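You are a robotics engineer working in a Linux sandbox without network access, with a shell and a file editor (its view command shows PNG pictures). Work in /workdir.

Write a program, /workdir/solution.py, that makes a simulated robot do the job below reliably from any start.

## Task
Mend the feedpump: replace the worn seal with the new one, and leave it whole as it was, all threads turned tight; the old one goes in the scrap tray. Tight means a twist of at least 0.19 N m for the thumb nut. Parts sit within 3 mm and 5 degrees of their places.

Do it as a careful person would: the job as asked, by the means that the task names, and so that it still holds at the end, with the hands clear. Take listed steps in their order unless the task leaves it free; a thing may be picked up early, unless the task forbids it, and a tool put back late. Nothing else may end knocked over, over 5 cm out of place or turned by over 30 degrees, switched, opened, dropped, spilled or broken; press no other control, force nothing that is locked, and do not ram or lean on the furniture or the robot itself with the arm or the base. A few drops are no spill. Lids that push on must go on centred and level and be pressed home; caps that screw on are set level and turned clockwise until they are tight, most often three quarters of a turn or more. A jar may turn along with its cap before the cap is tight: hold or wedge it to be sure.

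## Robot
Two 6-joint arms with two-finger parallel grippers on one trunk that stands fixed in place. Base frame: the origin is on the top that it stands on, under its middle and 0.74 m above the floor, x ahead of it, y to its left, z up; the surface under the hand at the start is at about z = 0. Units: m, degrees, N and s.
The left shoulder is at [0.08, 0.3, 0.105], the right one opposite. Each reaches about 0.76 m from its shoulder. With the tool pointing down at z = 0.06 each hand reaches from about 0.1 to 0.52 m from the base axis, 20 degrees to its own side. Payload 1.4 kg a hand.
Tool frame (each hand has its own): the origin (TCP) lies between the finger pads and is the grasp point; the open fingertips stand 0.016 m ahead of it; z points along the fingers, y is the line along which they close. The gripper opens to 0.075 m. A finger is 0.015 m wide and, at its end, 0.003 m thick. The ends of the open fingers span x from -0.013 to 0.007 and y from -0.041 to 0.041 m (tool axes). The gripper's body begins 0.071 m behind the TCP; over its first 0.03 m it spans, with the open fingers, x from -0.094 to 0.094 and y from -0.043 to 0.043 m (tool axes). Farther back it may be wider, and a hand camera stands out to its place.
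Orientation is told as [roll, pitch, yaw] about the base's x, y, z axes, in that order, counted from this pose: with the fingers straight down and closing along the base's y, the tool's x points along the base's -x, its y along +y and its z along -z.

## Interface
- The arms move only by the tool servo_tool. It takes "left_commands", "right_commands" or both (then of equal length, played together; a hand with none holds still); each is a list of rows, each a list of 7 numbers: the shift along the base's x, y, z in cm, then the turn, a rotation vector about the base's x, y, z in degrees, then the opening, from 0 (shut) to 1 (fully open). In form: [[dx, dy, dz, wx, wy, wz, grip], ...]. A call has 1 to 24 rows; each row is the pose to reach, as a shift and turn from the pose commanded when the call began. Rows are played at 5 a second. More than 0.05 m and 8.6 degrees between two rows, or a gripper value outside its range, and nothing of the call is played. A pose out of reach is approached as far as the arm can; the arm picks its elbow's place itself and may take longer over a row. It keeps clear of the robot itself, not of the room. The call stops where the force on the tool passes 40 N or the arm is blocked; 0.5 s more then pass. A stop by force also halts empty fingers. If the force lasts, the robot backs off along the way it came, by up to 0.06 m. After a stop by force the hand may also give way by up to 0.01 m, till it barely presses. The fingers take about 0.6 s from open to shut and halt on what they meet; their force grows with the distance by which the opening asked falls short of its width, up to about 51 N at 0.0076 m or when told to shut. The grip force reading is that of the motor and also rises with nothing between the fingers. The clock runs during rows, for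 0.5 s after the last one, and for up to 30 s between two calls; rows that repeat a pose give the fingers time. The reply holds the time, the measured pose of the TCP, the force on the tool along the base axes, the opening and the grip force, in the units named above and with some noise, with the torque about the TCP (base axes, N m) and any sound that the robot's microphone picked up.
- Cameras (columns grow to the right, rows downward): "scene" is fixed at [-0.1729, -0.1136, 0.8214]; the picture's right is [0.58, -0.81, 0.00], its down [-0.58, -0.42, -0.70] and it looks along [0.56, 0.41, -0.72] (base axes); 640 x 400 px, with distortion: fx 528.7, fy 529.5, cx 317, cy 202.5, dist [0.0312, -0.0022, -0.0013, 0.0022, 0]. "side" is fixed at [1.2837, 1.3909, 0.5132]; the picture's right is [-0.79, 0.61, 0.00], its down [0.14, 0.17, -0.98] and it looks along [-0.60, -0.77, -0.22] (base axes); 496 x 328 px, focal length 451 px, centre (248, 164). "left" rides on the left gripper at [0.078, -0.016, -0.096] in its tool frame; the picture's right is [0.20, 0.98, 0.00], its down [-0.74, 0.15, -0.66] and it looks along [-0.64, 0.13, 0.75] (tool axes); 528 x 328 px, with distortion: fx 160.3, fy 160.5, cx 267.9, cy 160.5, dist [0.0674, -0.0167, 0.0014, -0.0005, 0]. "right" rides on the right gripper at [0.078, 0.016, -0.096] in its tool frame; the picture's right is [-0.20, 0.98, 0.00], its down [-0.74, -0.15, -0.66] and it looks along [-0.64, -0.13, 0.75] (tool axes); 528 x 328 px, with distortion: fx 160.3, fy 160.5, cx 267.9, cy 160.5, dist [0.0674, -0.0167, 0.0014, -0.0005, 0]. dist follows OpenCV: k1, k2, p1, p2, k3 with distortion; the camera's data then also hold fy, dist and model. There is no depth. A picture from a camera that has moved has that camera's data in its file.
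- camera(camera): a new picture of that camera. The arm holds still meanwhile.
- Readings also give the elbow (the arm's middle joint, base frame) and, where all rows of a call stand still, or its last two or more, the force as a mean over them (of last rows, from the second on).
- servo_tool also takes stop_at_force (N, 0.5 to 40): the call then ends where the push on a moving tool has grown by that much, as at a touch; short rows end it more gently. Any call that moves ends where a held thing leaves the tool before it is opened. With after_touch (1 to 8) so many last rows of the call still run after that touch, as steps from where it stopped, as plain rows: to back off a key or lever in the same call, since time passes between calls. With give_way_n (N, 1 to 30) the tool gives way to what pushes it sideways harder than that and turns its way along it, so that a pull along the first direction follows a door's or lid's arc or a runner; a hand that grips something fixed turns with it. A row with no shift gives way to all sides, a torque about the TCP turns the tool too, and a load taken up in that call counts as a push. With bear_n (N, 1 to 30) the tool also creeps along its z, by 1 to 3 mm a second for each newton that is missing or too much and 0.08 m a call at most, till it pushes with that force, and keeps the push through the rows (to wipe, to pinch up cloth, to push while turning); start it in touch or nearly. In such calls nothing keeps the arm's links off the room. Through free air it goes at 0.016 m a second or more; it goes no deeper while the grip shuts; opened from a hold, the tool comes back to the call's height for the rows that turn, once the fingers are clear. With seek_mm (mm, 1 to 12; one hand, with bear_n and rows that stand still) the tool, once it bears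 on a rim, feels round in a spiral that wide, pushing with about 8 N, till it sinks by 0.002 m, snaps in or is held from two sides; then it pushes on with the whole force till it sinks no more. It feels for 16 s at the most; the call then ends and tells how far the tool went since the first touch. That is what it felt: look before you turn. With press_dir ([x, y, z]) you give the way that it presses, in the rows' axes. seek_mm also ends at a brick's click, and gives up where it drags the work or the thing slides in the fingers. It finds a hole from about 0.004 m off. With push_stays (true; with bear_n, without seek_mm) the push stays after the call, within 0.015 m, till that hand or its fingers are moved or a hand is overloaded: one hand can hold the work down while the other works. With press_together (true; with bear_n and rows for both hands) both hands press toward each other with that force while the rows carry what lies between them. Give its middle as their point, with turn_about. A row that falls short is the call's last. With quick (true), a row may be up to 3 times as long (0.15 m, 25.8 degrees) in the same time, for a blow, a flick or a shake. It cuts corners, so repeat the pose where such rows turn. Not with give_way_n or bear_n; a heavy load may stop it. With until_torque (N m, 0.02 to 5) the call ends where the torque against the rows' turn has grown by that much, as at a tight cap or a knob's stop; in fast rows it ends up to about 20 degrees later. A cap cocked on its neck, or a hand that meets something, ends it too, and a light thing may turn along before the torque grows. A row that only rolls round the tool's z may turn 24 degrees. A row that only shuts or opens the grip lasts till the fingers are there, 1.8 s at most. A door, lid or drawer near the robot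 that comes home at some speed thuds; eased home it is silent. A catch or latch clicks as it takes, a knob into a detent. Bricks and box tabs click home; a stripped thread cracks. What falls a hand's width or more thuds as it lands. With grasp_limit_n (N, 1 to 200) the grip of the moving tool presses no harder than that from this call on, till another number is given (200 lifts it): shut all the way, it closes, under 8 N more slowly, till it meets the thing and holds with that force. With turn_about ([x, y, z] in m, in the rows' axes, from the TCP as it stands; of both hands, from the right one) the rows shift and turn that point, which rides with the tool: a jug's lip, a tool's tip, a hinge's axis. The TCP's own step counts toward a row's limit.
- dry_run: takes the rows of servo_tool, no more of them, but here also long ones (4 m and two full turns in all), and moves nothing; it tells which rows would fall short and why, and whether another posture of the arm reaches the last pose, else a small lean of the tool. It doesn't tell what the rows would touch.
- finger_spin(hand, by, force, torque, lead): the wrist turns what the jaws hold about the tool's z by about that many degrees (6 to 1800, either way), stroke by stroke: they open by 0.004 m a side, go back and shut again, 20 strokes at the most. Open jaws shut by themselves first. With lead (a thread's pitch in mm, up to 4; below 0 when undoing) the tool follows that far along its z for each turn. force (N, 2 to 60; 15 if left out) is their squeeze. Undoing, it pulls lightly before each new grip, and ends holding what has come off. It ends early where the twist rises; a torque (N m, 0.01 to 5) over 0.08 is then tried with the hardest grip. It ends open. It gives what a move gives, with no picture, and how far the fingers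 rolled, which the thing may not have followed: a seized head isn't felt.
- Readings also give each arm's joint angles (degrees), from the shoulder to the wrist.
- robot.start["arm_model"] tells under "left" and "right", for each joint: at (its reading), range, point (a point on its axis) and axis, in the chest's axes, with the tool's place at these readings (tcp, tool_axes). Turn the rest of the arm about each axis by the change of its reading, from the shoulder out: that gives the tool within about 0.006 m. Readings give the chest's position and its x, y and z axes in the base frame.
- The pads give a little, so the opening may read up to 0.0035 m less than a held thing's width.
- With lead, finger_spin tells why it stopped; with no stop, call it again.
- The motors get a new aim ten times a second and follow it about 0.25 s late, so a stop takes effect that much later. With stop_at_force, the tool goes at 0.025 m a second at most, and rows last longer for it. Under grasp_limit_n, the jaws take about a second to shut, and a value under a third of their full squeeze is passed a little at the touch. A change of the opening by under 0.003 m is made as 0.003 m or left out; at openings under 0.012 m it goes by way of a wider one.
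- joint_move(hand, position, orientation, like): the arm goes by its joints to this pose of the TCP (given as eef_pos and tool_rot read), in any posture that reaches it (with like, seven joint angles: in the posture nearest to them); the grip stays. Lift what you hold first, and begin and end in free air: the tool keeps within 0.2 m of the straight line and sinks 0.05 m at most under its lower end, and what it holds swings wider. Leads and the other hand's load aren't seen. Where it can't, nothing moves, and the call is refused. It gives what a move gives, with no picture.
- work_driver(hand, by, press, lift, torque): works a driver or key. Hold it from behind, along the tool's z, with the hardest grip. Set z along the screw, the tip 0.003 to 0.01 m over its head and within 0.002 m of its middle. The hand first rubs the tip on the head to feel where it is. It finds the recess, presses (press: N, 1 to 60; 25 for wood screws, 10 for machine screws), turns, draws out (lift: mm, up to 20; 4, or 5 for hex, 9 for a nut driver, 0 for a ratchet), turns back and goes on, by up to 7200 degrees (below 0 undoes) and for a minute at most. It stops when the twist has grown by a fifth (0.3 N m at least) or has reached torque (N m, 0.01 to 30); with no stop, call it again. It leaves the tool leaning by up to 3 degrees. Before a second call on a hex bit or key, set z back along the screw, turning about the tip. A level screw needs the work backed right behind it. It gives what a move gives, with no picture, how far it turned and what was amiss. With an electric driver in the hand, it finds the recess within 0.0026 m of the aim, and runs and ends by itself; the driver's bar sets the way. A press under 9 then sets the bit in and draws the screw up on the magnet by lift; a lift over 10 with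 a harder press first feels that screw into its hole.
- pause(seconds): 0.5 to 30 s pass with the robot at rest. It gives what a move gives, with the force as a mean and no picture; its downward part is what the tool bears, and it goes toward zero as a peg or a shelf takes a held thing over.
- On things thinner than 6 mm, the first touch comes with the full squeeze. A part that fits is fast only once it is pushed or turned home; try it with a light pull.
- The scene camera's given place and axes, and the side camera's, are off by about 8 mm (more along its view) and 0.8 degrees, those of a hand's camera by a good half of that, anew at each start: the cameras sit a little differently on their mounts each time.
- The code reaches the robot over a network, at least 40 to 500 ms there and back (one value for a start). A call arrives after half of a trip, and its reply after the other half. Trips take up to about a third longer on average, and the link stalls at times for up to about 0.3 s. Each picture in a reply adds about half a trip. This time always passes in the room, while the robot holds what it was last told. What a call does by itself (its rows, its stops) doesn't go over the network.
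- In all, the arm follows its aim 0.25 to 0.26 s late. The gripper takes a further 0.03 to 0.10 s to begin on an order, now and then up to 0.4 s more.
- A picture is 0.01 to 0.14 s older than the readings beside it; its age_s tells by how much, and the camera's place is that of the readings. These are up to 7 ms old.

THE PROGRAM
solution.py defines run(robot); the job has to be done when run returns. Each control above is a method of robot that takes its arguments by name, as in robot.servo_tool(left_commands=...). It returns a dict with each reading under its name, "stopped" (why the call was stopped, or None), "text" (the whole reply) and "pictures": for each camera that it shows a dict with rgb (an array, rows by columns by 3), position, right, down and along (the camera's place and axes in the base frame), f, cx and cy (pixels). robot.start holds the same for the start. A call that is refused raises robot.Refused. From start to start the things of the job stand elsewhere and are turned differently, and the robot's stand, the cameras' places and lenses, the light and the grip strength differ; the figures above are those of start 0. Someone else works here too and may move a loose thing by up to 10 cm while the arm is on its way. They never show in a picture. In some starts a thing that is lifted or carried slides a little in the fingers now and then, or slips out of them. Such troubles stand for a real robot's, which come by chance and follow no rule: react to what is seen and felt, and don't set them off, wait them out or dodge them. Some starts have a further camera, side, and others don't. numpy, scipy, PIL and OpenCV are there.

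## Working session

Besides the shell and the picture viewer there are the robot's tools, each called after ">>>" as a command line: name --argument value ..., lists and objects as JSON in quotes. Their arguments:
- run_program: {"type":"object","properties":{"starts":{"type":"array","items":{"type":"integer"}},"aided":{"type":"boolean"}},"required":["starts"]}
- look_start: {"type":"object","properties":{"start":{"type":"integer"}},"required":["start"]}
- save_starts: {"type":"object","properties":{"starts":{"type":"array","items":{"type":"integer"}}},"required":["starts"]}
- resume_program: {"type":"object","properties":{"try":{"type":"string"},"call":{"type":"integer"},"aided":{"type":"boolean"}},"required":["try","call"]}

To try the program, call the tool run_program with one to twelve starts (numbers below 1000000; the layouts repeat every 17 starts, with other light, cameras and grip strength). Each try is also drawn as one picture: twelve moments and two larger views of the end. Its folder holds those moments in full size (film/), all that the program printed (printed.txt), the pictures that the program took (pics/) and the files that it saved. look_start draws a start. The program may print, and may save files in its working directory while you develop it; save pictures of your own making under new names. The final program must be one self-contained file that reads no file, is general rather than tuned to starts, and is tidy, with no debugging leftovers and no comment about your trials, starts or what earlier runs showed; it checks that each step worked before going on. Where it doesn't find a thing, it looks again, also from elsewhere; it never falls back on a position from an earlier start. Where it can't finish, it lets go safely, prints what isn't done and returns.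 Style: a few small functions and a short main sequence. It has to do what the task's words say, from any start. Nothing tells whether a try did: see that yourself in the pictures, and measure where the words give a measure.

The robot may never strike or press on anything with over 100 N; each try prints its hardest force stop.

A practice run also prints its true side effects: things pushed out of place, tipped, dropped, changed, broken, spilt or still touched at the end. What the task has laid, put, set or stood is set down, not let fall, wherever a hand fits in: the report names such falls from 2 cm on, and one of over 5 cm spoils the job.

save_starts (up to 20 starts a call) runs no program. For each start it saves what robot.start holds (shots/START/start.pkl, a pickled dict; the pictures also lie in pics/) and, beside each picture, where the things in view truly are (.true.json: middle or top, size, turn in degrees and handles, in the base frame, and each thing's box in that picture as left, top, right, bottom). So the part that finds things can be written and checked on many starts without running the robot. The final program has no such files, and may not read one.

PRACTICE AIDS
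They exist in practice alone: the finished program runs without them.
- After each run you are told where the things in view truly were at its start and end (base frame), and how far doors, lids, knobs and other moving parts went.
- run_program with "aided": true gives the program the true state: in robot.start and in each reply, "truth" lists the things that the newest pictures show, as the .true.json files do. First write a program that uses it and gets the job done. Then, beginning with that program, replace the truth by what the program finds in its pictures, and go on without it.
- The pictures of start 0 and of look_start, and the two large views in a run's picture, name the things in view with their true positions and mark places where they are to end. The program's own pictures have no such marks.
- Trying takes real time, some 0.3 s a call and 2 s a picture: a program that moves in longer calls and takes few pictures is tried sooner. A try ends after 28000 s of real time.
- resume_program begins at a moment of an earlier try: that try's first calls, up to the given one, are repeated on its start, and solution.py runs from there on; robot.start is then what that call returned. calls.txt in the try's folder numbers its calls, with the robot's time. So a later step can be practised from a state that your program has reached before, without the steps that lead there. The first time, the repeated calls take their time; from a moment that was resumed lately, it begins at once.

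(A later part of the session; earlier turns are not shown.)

```bash
cd /workdir; ls; wc -l p*.py; cat p1_shapes.py p2_view.py
```

```text
build.sh
dv.py
exp.py
m_arm.py
m_cal.py
m_kin.py
mont.py
old
p1_shapes.py
p2_view.py
p3_things.py
p4_arm.py
p5_job.py
pics
runs
shots
solution.py
start0
tmp
v_core.py
v_grip.py
v_pump.py
v_view.py
x_dev.py
x_ops.py
  153 p1_shapes.py
  169 p2_view.py
   65 p3_things.py
  190 p4_arm.py
  486 p5_job.py
 1063 total
"""Replaces the feed pump's worn seal with the new one, with one arm guided by its hand camera.

Lengths are in mm, angles in degrees, poses are 4 x 4 matrices.
"""
from functools import cache, partial
from itertools import chain

import cv2
import numpy as np
from scipy.optimize import least_squares
from scipy.spatial import ConvexHull
from scipy.spatial.transform import Rotation

# ---------------------------------------------------------------- geometry

X, Y, Z = np.eye(3)
inv, norm = np.linalg.inv, np.linalg.norm


def pose(shift=(0, 0, 0), turn=(0, 0, 0)):
    """A pose from a shift and a rotation vector."""
    T = np.eye(4)
    T[:3, :3] = cv2.Rodrigues(np.radians(np.asarray(turn, float)))[0]
    T[:3, 3] = shift
    return T


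def carry(T, points):
    return np.asarray(points, float) @ T[:3, :3].T + T[:3, 3]


def unit(v):
    return v / np.maximum(norm(v, axis=-1, keepdims=True), 1e-9)


def difference(A, B):
    """The shift and turn, in base axes, that take pose B to pose A."""
    return np.r_[A[:3, 3] - B[:3, 3], Rotation.from_matrix(A[:3, :3] @ B[:3, :3].T).as_rotvec(degrees=True)]


def moved(T, step):
    """Pose T after such a shift and turn."""
    return pose(T[:3, 3] + step[:3], step[3:]) @ pose(-T[:3, 3]) @ T


def raised(T, by):
    return pose(Z * by) @ T


def apart(A, B):
    """The level distance between two poses."""
    return norm((A - B)[:2, 3])


def freedom(mm=0, deg=0, pivot=(0, 0, 0)):
    """The ways in which a pose is uncertain: one twist (shift, turn) per column."""
    shifts, turns = np.eye(3) * mm, np.eye(3) * deg
    twists = np.block([[shifts, 0 * shifts], [np.cross(pivot, np.radians(turns)), turns]]).T
    return twists[:, twists.any(axis=0)]


def segment(a, b, pitch=2.0):
    """Points along a straight edge, each with the edge's direction."""
    a, b = np.asarray(a, float), np.asarray(b, float)
    n = max(1, round(norm(b - a) / pitch))
    return np.c_[a + np.outer((np.arange(n) + 0.5) / n, b - a), np.tile(unit(b - a), (n, 1))]


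def circle(radius, centre, n=None):
    """Points round a level circle, each with the circle's direction."""
    a = np.linspace(0, 2 * np.pi, n or int(np.clip(5 * radius, 16, 56)), endpoint=False)
    spokes = np.c_[np.cos(a), np.sin(a), 0 * a]
    return np.c_[centre + radius * spokes, np.cross(Z, spokes)]


def carry_edges(T, edges):
    return np.c_[carry(T, edges[:, :3]), edges[:, 3:] @ T[:3, :3].T]


# ---------------------------------------------------------------- shapes

class Solid:
    """A convex body, with the edges that a camera can see on it."""

    def __init__(self, corners, lines=(), colour=None):
        self.corners, self.lines, self.colour = np.asarray(corners, float), np.reshape(lines, (-1, 6)), colour
        hull = ConvexHull(self.corners)
        self.planes = np.unique(hull.equations.round(6), axis=0)
        pairs = {tuple(sorted(pair)) for a, b, c in hull.simplices for pair in ((a, b), (b, c), (c, a))}
        wire = np.vstack([self.corners] + [segment(*self.corners[[a, b]], 3)[:, :3] for a, b in sorted(pairs)])
        self.wire = wire[np.unique(np.floor(wire / 3), axis=0, return_index=True)[1]]

    def edges(self, eye):
        return self.lines

    def surface(self, rng, n=600):
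        middle = self.corners.mean(axis=0)
        rays = rng.standard_normal((n, 3)) * np.ptp(self.corners, axis=0)
        depth = -(self.planes[:, :3] @ middle + self.planes[:, 3])
        return middle + rays / (rays @ self.planes[:, :3].T / depth).max(axis=1)[:, None]

    def gap(self, points):
        return (self.planes[:, :3] @ points.T + self.planes[:, 3:]).max(axis=0).min()

    def hides(self, points, eye, skin=0.3):
        normals, offsets = self.planes[:, :3].T, self.planes[:, 3] + skin
        start, end = points @ normals + offsets, eye @ normals + offsets
        crossing = start / np.where(start == end, 1e-9, start - end)
        enter = np.where(start > 0, np.where(end > 0, 2, crossing), 0).max(axis=1)
        leave = np.where((start <= 0) & (end > 0), crossing, 1).min(axis=1)
        return enter < leave


class Box(Solid):
    """An upright box with half sizes a and b, from height z0 to z1, perhaps with marks on it."""

    def __init__(self, a, b, z0, z1, marks=(), colour=None):
        c = [(x, y, z) for x in (-a, a) for y in (-b, b) for z in (z0, z1)]
        lines = [segment(c[i], c[i + k]) for i in range(8) for k in (1, 2, 4) if not i & k]
        super().__init__(c, np.vstack([*lines, *marks]), colour)


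class Round(Solid):
    """An upright cylinder from height z0 to z1, perhaps with marks on it."""

    def __init__(self, radius, z0, z1, marks=(), colour=None):
        self.radius, self.ends = radius, (z0, z1)
        corners = np.vstack([circle(radius, Z * z, 20)[:, :3] for z in self.ends])
        super().__init__(corners, np.vstack([*(circle(radius, Z * z) for z in self.ends), *marks]), colour)

    def edges(self, eye):
        graze = np.arccos(min(1, self.radius / max(np.hypot(*eye[:2]), 1e-9)))
        sides = [segment(*[(self.radius * np.cos(a), self.radius * np.sin(a), z) for z in self.ends], 1.5)
                 for a in np.arctan2(eye[1], eye[0]) + np.array([graze, -graze])]
        return np.vstack([self.lines] + sides)


class Placed(Solid):
    """A copy of a solid at pose T."""

    def __init__(self, solid, T):
        super().__init__(carry(T, solid.corners), colour=solid.colour)
        self.solid, self.at = solid, T

    def edges(self, eye):
        return carry_edges(self.at, self.solid.edges(carry(inv(self.at), eye)))


def gap_between(solids, T, others, U):
    """The free space between solids at pose T and others at pose U; below 0 where they overlap."""
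    mine, theirs = (np.vstack([solid.wire for solid in group]) for group in (solids, others))
    mine, theirs = carry(inv(U) @ T, mine), carry(inv(T) @ U, theirs)
    return min(*(solid.gap(mine) for solid in others), *(solid.gap(theirs) for solid in solids))


# ---------------------------------------------------------------- pictures

class View:
    """One picture with its lens. `eye` is the camera's pose, `screens` are (solids, pose) that may hide things."""

    def __init__(self, picture):
        self.rgb = np.asarray(picture["rgb"], np.float32)
        self.size = np.array(self.rgb.shape[1::-1])
        self.f = np.array([picture["f"], picture.get("fy", picture["f"])])
        self.centre = np.array([picture["cx"], picture["cy"]])
        self.dist = np.array(picture.get("dist", np.zeros(5)), float)
        self.eye, self.screens, self.blurred = pose(1000 * np.array(picture["position"])), [], {}
        self.eye[:3, :3] = Rotation.from_matrix(np.array([picture[k] for k in ("right", "down", "along")]).T).as_matrix()
        self.lines, self.colours = edge_maps(self.rgb), colour_maps(self.rgb)

    def project(self, points):
        """The pixels of points in the base frame; those out of view land far outside."""
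        points = carry(inv(self.eye), points)
        x, y = (points[..., i] / np.maximum(points[..., 2], 1e-3) for i in (0, 1))
        k1, k2, p1, p2, k3 = self.dist
        r2 = np.minimum(x * x + y * y, 3.5)
        gain = 1 + r2 * (k1 + r2 * (k2 + r2 * k3))
        u, v = x * gain + 2 * p1 * x * y + p2 * (r2 + 2 * x * x), y * gain + 2 * p2 * x * y + p1 * (r2 + 2 * y * y)
        return np.clip(np.stack([u, v], -1) * self.f + self.centre, -9999, 9999)

    def patches(self, colour, height, most=6):
        """Where the largest patches of a colour lie, if they are at this height."""
        _, _, stats, middles = cv2.connectedComponentsWithStats((self.colours[colour] > 0.5).astype(np.uint8))
        lens = np.array([[self.f[0], 0, self.centre[0]], [0, self.f[1], self.centre[1]], [0, 0, 1]])
        for k in 1 + np.argsort(-stats[1:, cv2.CC_STAT_AREA])[:most]:
            ray = self.eye[:3, :3] @ np.r_[cv2.undistortPoints(middles[k][None, None], lens, self.dist)[0, 0], 1]
            if ray[2] < -0.1 and stats[k, cv2.CC_STAT_AREA] > 8:
                yield (self.eye[:3, 3] + ray * (height - self.eye[2, 3]) / ray[2]) * (1, 1, 0)

    def look_up(self, image, pixels, *layer):
        u, v = (np.clip(pixels[..., i] + 0.5, 0, self.size[i] - 1).astype(int) for i in (0, 1))
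        return image[(*layer, v, u)]

    def maps(self, blur):
        if blur not in self.blurred:
            self.blurred[blur] = (np.array([cv2.GaussianBlur(m, (0, 0), blur) for m in self.lines]),
                                  {name: cv2.GaussianBlur(m, (0, 0), blur) for name, m in self.colours.items()})
        return self.blurred[blur]

    def unhidden(self, points, solids, T):
        """Those points, on solids at pose T, that the picture shows."""
        pixels = self.project(carry(T, points[:, :3]))
        points = points[((pixels > 3) & (pixels < self.size - 4)).all(axis=1)]
        for others, U in [(solids, T)] + [screen for screen in self.screens if screen[0] is not solids]:
            to_theirs, eye = inv(U) @ T, carry(inv(U), self.eye[:3, 3])
            for solid in others:
                points = points[~solid.hides(carry(to_theirs, points[:, :3]), eye)]
        return points

    def edges(self, solids, T):
        eye = carry(inv(T), self.eye[:3, 3])
        return self.unhidden(np.vstack([solid.edges(eye) for solid in solids]), solids, T)

    def paint(self, solids, T):
        """Points on the visible faces of the coloured solids, by colour."""
        rng = np.random.default_rng(0)
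        paint = {solid.colour: self.unhidden(solid.surface(rng), solids, T)[:80] for solid in solids if solid.colour}
        return {colour: points for colour, points in paint.items() if len(points) > 3}

    def flow(self, points, T, ways):
        """The pixels of points at pose T, and how they move with each of the ways."""
        moves = ways[:3].T[:, None] + np.cross(np.radians(ways[3:].T)[:, None], points)
        pixels = self.project(carry(T, points))
        return pixels, ((self.project(carry(T, points + 0.01 * moves)) - pixels) / 0.01).transpose(1, 2, 0)

    def normals(self, edges, T):
        along = self.project(carry(T, edges[:, :3] + 0.01 * edges[:, 3:])) - self.project(carry(T, edges[:, :3]))
        return unit(along)[:, ::-1] * (1, -1)

    def match(self, pixels, normals, reach):
        """For each edge point, the offset to the likeliest edge in the picture and how clear that edge is."""
        offsets = np.arange(-2.5 * reach - 0.5, 2.5 * reach + 0.6, 0.5)
        spots, along = pixels[:, None] + normals[:, None] * offsets[:, None], normals[:, ::-1] * (1, -1)
        step = sum(side * cv2.remap(self.rgb, (spots + (0.6 * side * normals + t * along)[:, None]).astype(np.float32), None,
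                                    cv2.INTER_CUBIC, borderMode=cv2.BORDER_REPLICATE) for side in (-1, 1) for t in (-1, 0, 1))
        contrast = norm(step, axis=-1) / 3 ** 1.5
        left, middle, right = contrast[:, :-2], contrast[:, 1:-1], contrast[:, 2:]
        clear = np.where((middle >= left) & (middle > right), middle ** 2 / (middle ** 2 + 36), 0)
        best = np.argmax(clear * np.sqrt(middle) * np.exp(-0.5 * (offsets[1:-1] / reach) ** 2), axis=1)
        a, b, c, clear = (m[np.arange(len(best)), best] for m in (left, middle, right, clear))
        return offsets[1:-1][best] + np.clip(0.25 * (a - c) / np.minimum(a - 2 * b + c, -1e-6), -0.25, 0.25), clear


def colour_maps(rgb):
    """How much each pixel looks like each of the colours of the job, from 0 to 1."""
    logs = np.log(cv2.GaussianBlur(rgb, (0, 0), 0.7) + 12)
    warm, lush = logs[..., 0] - logs[..., 2], logs[..., 1] - logs[..., 0]
    warm, lush = warm - np.median(warm), lush - np.median(lush)

    def above(value, low, high):
        return np.clip((value - low) / (high - low), 0, 1)
    return {"green": above(lush, 0.12, 0.35) * above(warm + lush, -0.08, 0.02),
            "red": above(-lush, 0.45, 0.8),
            "tan": above(warm, 0.12, 0.28) * above(-warm, -0.75, -0.6) * above(lush, -0.35, -0.25),
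            "yellow": above(warm + lush, 0.3, 0.55) * above(lush, -0.42, -0.32),
            "blue": above(-warm - lush, 0.3, 0.6)}


def edge_maps(rgb):
    """How clear an edge is at each pixel, for eight directions of its normal."""
    smooth = cv2.GaussianBlur(rgb, (0, 0), 0.7)
    gx, gy = (cv2.Sobel(smooth, -1, dx, 1 - dx) / 8 for dx in (1, 0))
    maps = np.array([norm(gx * np.cos(a) + gy * np.sin(a), axis=-1) for a in np.arange(8) * np.pi / 8])
    return ((maps - 0.8 * maps.mean(axis=0)) / (maps.max(axis=0) + 8)).astype(np.float32)


def search(view, solids, T, ways, blurs, tries):
    """Samples poses of solids round T, from coarse to fine, for the best match of edges and colours. Also gives its score."""
    rng, n = np.random.default_rng(0), ways.shape[1]
    amount, spread, score = np.zeros(n), np.eye(n), 0.0
    for blur in blurs:
        edges = rng.permutation(view.edges(solids, T))[:200]
        if len(edges) < 20:
            return T, 0.0
        lines, colours = view.maps(blur)
        normals, (pixels, flow) = view.normals(edges, T), view.flow(edges[:, :3], T, ways)
        bins = np.round(np.arctan2(normals[:, 1], normals[:, 0]) * 8 / np.pi).astype(int) % 8
        paint = [(colours[colour], *view.flow(points, T, ways)) for colour, points in view.paint(solids, T).items()]
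        step = np.zeros(n)
        for _ in range(3):
            steps = np.vstack([step, step + rng.standard_normal((tries, n)) @ spread.T])
            scores = view.look_up(lines, pixels + np.tensordot(steps, flow, (1, 2)), bins).mean(axis=1) * (1 + blur)
            for image, spots, moves in paint:
                scores += 0.5 * view.look_up(image, spots + np.tensordot(steps, moves, (1, 2))).mean(axis=1) / len(paint)
            scores -= 0.004 * ((amount + steps) ** 2).sum(axis=1)
            step, score = steps[np.argmax(scores)], scores.max()
            spread = np.linalg.cholesky(np.cov(steps[np.argsort(-scores)[:max(tries // 40, 12)]].T) + 1e-4 * np.eye(n))
        amount += step
        T = T @ pose(*(ways @ step).reshape(2, 3))
        spread = 1.5 * spread + 0.1 * np.eye(n)
    return T, float(score)


def fit(view, solids, T, ways):
    """Refines the pose T of solids along the given ways. Also gives the share of their edges and colours that it found."""
    amount = np.zeros(ways.shape[1])
    for reach in (2, 1.5, 1, 0.7, 0.7):
        edges = view.edges(solids, T)
        if len(edges) < 20:
            return T, 0.0
        normals, (pixels, flow) = view.normals(edges, T), view.flow(edges[:, :3], T, ways)
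        offset, clear = view.match(pixels, normals, reach)
        J, step = np.einsum("ni,nik->nk", normals, flow), 0 * amount
        for _ in range(5):
            weight = 2 * clear / (1 + ((offset - J @ step) / (0.6 * reach)) ** 2) ** 2
            step = np.linalg.solve(J.T * weight @ J + np.eye(len(step)), J.T @ (weight * offset) - amount)
        amount += step
        T = T @ pose(*(ways @ step).reshape(2, 3))
    paint = [view.look_up(view.colours[colour], view.project(carry(T, points))).mean() for colour, points in view.paint(solids, T).items()]
    return T, float(np.mean(clear * (np.abs(offset - J @ step) < 0.7)) * min(1, 2.5 * max(paint, default=1)))


def follow(view, solids, T, ways):
    """The pose of solids that are known to be near T, and how well they fit there."""
    return fit(view, solids, search(view, solids, T, ways, (1.5, 0.8), 800)[0], ways)


def find(view, solids, starts, ways, most=3):
    """The best fits of solids, as (pose, share), from many rough starting poses."""
    rough = sorted((search(view, solids, T, ways, (3,), 300) for T in starts), key=lambda found: -found[1])
    fine = [fit(view, solids, search(view, solids, T, ways, (3, 1.5, 0.8), 2000)[0], ways) for T, _ in rough[:most]]
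    return sorted(fine, key=lambda found: -found[1])
```

```bash
cd /workdir; cat p3_things.py p4_arm.py
```

```text
# ---------------------------------------------------------------- the things of the job

DOWN = np.diag([-1.0, 1.0, -1.0, 1.0])
FULL_OPENING, FINGERTIP = 75, 16
FINGER_OUTLINE = np.array([[5.5, 23.2, -49.9], [5.4, 7.4, -11.7], [5.2, 4.7, 4.2], [5.2, 2.3, 17], [3.2, 0.2, 16],
                           [-5.9, 0.2, 16], [-16.8, 0, 3.5], [-48.3, 2, -32]])
FINGER_KNEE = [[5.4, 0, -12], [5.4, 7.6, -12], [-31, 0, -12], [-31, 7.6, -12]]
FINGER_PIECES = (FINGER_KNEE + [[5.3, 0, 16.5], [5.3, 2.5, 16.5], [-6, 0, 16.5], [-6, 2.5, 16.5]],
                 FINGER_KNEE + [[7, 0, -70], [7, 32, -70], [-65, 0, -55], [-65, 26, -55]])
GRIPPER_BODY = Box(94, 48, -125, -64)


@cache
def gripper(width):
    """The gripper's solids in the tool's frame, at this opening."""
    return [Solid((piece + Y * width / 2) * (1, side, 1)) for piece in FINGER_PIECES for side in (1, -1)] + [GRIPPER_BODY]


def finger_outline(width):
    """The fingers' edges as the hand camera sees them, on a token body that hides nothing."""
    outlines = [(FINGER_OUTLINE + Y * width / 2) * (1, side, 1) for side in (1, -1)]
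    lines = [segment(a, b, 3) for outline in outlines for a, b in zip(outline, outline[1:])]
    return [Solid([0 * X, 0.1 * X, 0.1 * Y, 0.1 * Z], np.vstack(lines))]


# The pump's frame: x along the line of its studs, y toward its motor, z up from the bench.
STUDS, STUD_TOP, PLUNGER_TOP = (28, -28), 126, 95.3
PUMP = [Box(84.3, 54.3, 0, 8.2), Box(47.3, 32.8, 8.2, 40, colour="green"), Box(43.9, 26, 40, 46),
        Box(38.8, 19.9, 46, 62.4, colour="tan"), Placed(Round(16.9, 33, 92.8), pose(Z * 28, -90 * X))]
POSTS = [Solid(Round(radius, z0, z1).corners + X * x) for x, radius, z0, z1 in
         [(0, 11.5, 62, 70), (0, 4.5, 70, PLUNGER_TOP), *((x, 2.5, 62, STUD_TOP) for x in STUDS)]]
TRAY, TRAY_FLOOR = [Box(55, 55, 0, 25, colour="red")], 4
HEAD = [Box(38.8, 19.8, 0, 40, [circle(3.4, (x, 0, 40)) for x in STUDS]), Solid(Box(6, 31, 24, 36).corners)]
BAR = [Box(38.8, 12.9, 0, 8.7, [circle(3.4, (x, 0, 8.7)) for x in STUDS])]
NUT = [Round(13.1, 3.8, 12.9, [circle(3, Z * 12.9)])]
COLLAR = [Round(11, 0, 9, [circle(5.4, Z * 9)], "blue")]
NEW_SEAL = [Round(10.5, 0, 10, colour="yellow")]
WORN_SEAL = [Round(10.5, 0, 10)]
NUT_REST = 117.4
ROBOT_FOOT = [Box(45, 105, 0, 10), Round(60, 0, 160)]
MAST = [Round(55, 0, 400)]


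class Thing:
    """Something on the bench. `turns` are the headings to try when looking for it, `berth` the room to leave round it."""

    def __init__(self, name, solids, turns=(0,), berth=22, at=None):
        self.name, self.solids, self.turns, self.berth, self.at = name, list(solids), turns, berth, at


class Part(Thing):
    """A part that sits at `seat` on the pump, round a post that ends at `post`. The fingers take it `hold` along its x."""

    def __init__(self, name, solids, width, seat, post, hold=0, leans=(0, 12, 24, 36), turns=(0,), berth=28):
        super().__init__(name, solids, turns, berth)
        self.width, self.seat, self.post, self.hold, self.leans = width, pose(seat), post, hold, leans
        self.round, self.height = isinstance(solids[0], Round), solids[0].corners[:, 2].max()
        self.seated = [Placed(solid, self.seat) for solid in solids]

    def grip(self, lean, turn=0, rise=0):
        """The tool's pose in the part's frame, with the fingers' lowest corner `rise` above the part's foot."""
        T = pose(turn=Z * turn) @ pose(X * self.hold, Z * 180) @ DOWN @ pose(turn=-lean * Y) @ pose(-FINGERTIP * Z)
        return raised(T, rise - carry(T, FINGER_PIECES[0])[:, 2].min())


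# ---------------------------------------------------------------- the arm

JOINTS = [0, 1, 3, 4, 5, 6]
SHAKE = np.array([0.8, 1.3, -1.3, 1.0, 1.0, 0.9])


class Setback(Exception):
    """Something is not as it should be, and the step has to begin again."""


class Chain:
    """The kinematics of one arm, in the base frame."""

    def __init__(self, start, hand):
        model, chest = start["arm_model"][hand], np.array(start["chest position"])
        self.at, self.range = np.array(model["at"])[JOINTS], np.array(model["range"])[JOINTS]
        self.points, self.axes = 1000 * (np.array(model["point"])[JOINTS] + chest), unit(np.array(model["axis"])[JOINTS])
        self.tool = pose(1000 * (model["tcp"] + chest))
        self.tool[:3, :3] = Rotation.from_matrix(np.array(model["tool_axes"]).T).as_matrix()
        self.shoulder = self.points[0] * (1, 1, 0)

    def forward(self, angles):
        """The tool's pose, and its shift and turn for a degree of each joint."""
        T, points, axes = np.eye(4), [], []
        for point, axis, angle in zip(self.points, self.axes, angles - self.at):
            points.append(carry(T, point))
            axes.append(T[:3, :3] @ axis)
            joint = pose(point, axis * angle)
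            joint[:3, 3] -= joint[:3, :3] @ point
            T = T @ joint
        T = T @ self.tool
        return T, np.c_[np.cross(np.radians(axes), T[:3, 3] - points), axes].T

    def solve(self, goal):
        """The joint angles for a tool pose; far beyond the joints' range if there are none."""
        angles = np.array([0, 20, 80, 80, 90, 0.0])
        for _ in range(30):
            T, J = self.forward(angles)
            miss = difference(goal, T)
            if np.abs(miss).max() < 0.002:
                return angles
            step = np.linalg.solve(J.T @ J + 1e-4 * np.eye(6), J.T @ miss)
            angles += step * min(1, 30 / np.abs(step).max())
        return np.full(6, 999.0)

    def margin(self, angles):
        """How many degrees the joints have left."""
        return min(np.min(angles - self.range[:, 0]), np.min(self.range[:, 1] - angles))


class Arm:
    """One arm. It takes true poses: `offsets` and `bias` correct its readings, `lead` makes up for its sag."""

    def __init__(self, robot, hand):
        self.robot, self.hand, self.chain = robot, hand, Chain(robot.start, hand)
        self.offsets, self.bias, self.lead, self.empty_lead = np.zeros((4, 6))
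        self.note(robot.start)
        self.sent, self.aim, self.opening = self.read, self.angles, FULL_OPENING
        self.mount = self.given_mount = inv(self.read) @ View(robot.start["pictures"][hand]).eye

    def note(self, reply):
        turn = Rotation.from_euler("xyz", reply[self.hand + "_tool_rot"], degrees=True).as_rotvec(degrees=True)
        self.read = pose(1000 * np.array(reply[self.hand + "_eef_pos"]), turn) @ DOWN
        self.angles = self.chain.solve(self.read)
        self.width, self.stopped = 1000 * reply[self.hand + "_width"], reply.get("stopped") or ""

    def pose_at(self, angles):
        return moved(self.chain.forward(angles + self.offsets)[0], self.bias)

    def angles_for(self, tool):
        return self.chain.solve(moved(tool, -self.bias)) - self.offsets

    @property
    def tool(self):
        return self.pose_at(self.angles)

    def margin(self, tool):
        return self.chain.margin(self.angles_for(tool))

    def above(self, point, height, swing=0):
        """The upright hand over a point, turned by swing from facing away from its shoulder."""
        x, y, _ = point - self.chain.shoulder
        return pose((*point[:2], height), Z * (np.degrees(np.arctan2(y, x)) + swing)) @ DOWN

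    def leaned(self, tool, margin=2):
        """The pose, leaned about the fingertips and away from the shoulder as far as the wrist needs."""
        tip = carry(tool, FINGERTIP * Z)
        axis = np.cross(unit((tip - self.chain.shoulder) * (1, 1, 0)), Z)
        leans = (pose(tip, axis * angle) @ pose(-tip) @ tool for angle in [*range(6), *range(6, 46, 3)])
        return next((T for T in leans if self.margin(T) > margin), tool)

    def play(self, way, openings=None, **options):
        """Runs through a list of joint angles, each with its opening."""
        if min(map(self.chain.margin, way)) < -3:
            raise Setback("a pose is out of reach")
        rows, last, longest = [], self.sent, np.array([45, 8.4]) * (3 if options.get("quick") else 1)
        for angles, opening in zip(way, openings or [self.opening] * len(way)):
            step = difference(self.chain.forward(angles + self.lead)[0], last)
            n = int(max(norm(step.reshape(2, 3), axis=1) / longest)) + 1
            rows += [(moved(last, step * k / n), opening) for k in range(1, n + 1)]
            last = rows[-1][0]
        for first in range(0, len(rows), 24):
            part = rows[first:first + 24]
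            commands = [np.r_[difference(T, self.sent) * (0.1, 0.1, 0.1, 1, 1, 1), opening / FULL_OPENING].tolist() for T, opening in part]
            self.note(self.robot.servo_tool(**{self.hand + "_commands": commands}, **options))
            (self.sent, self.opening), self.aim = part[-1], way[-1]
            if self.stopped:
                self.sent, self.aim, self.lead, self.empty_lead = self.read, self.angles, np.zeros(6), np.zeros(6)
                if "torque" not in self.stopped:
                    raise Setback(self.stopped)
                return

    def line(self, goal, pace):
        start = self.pose_at(self.aim)
        step = difference(goal, start)
        n = int(max(norm(step[:3]) / pace, norm(step[3:]) / 8.2)) + 1
        return [self.angles_for(moved(start, step * k / n)) for k in range(1, n + 1)]

    def move(self, goal, pace=25):
        self.play(self.line(goal, pace))

    def ease(self, goal, pace=12):
        """Goes straight to the goal and works the joints' friction off with a small fading shake."""
        way = self.line(goal, pace)
        self.play(way[:-1] + [way[-1] + SHAKE * (1 - k / 10) * (-1) ** k for k in range(11)])

    def settle(self, goal, within=1.0, pace=12):
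        """Eases to a goal in free air till the hand is there."""
        for _ in range(3):
            self.ease(goal, pace)
            if norm(difference(goal, self.tool)) < within:
                return
            self.lead = self.lead + np.clip(self.aim - self.angles, -3, 3)

    def touch_down(self, goal, deepest=15):
        """Lowers the hand past the goal till something bears it. Gives how high above the goal that is."""
        for depth in range(5, deepest + 1, 5):
            self.ease(raised(goal, -depth), pace=5)
            height = (self.tool - goal)[2, 3]
            if height > 2 - depth:
                break
        return height

    def shut(self):
        self.empty_lead = self.lead
        self.play([self.aim] * 2, [0, 0])

    def open(self, opening):
        """Stops pushing, then opens the fingers."""
        self.lead = self.empty_lead if self.opening == 0 else self.lead
        self.play([self.angles] * 3, [self.opening, opening, opening])

    def look(self):
        view = View(self.robot.camera(camera=self.hand)["pictures"][self.hand])
        self.angles = self.chain.solve(view.eye @ inv(self.given_mount))
        return view

    def find_mount(self):
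        """Finds where the hand camera truly sits, from the open fingers in its picture."""
        view = self.look()
        view.eye = self.given_mount
        fingers, share = find(view, finger_outline(self.width), [np.eye(4)], freedom(4, 0.3, view.eye[:3, 3]))[0]
        self.mount = inv(fingers) @ self.given_mount
        return share


class Survey:
    """Where the pump stands and how the arm's joints are off, from the sightings of the pump."""

    def __init__(self, arm, guess):
        self.arm, self.guess, self.sightings, self.values = arm, guess, [], np.r_[arm.offsets, 0, 0, 0]

    def pump(self, values):
        return moved(self.guess, np.r_[values[6:8], 0, 0, 0, values[8]])

    def add(self, tool):
        """Takes the tool's pose in the pump's frame, as just seen. Gives the pump's pose."""
        arm = self.arm
        self.sightings = self.sightings[:8] + self.sightings[8:][-11:] + [(arm.angles, tool)]

        def misses(values):
            pump = self.pump(values)
            return np.concatenate([difference(pump @ seen, arm.chain.forward(angles + values[:6])[0]) / (0.8, 0.8, 0.8, 0.2, 0.2, 0.2)
                                   for angles, seen in self.sightings] + [values / (1, 2.5, 2.5, 2.5, 2, 2, 20, 20, 5)])
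        self.values = least_squares(misses, self.values, loss="soft_l1", max_nfev=8).x
        arm.offsets = self.values[:6]
        arm.bias = difference(self.pump(self.values) @ tool, arm.chain.forward(arm.angles + arm.offsets)[0])
        return self.pump(self.values)
```

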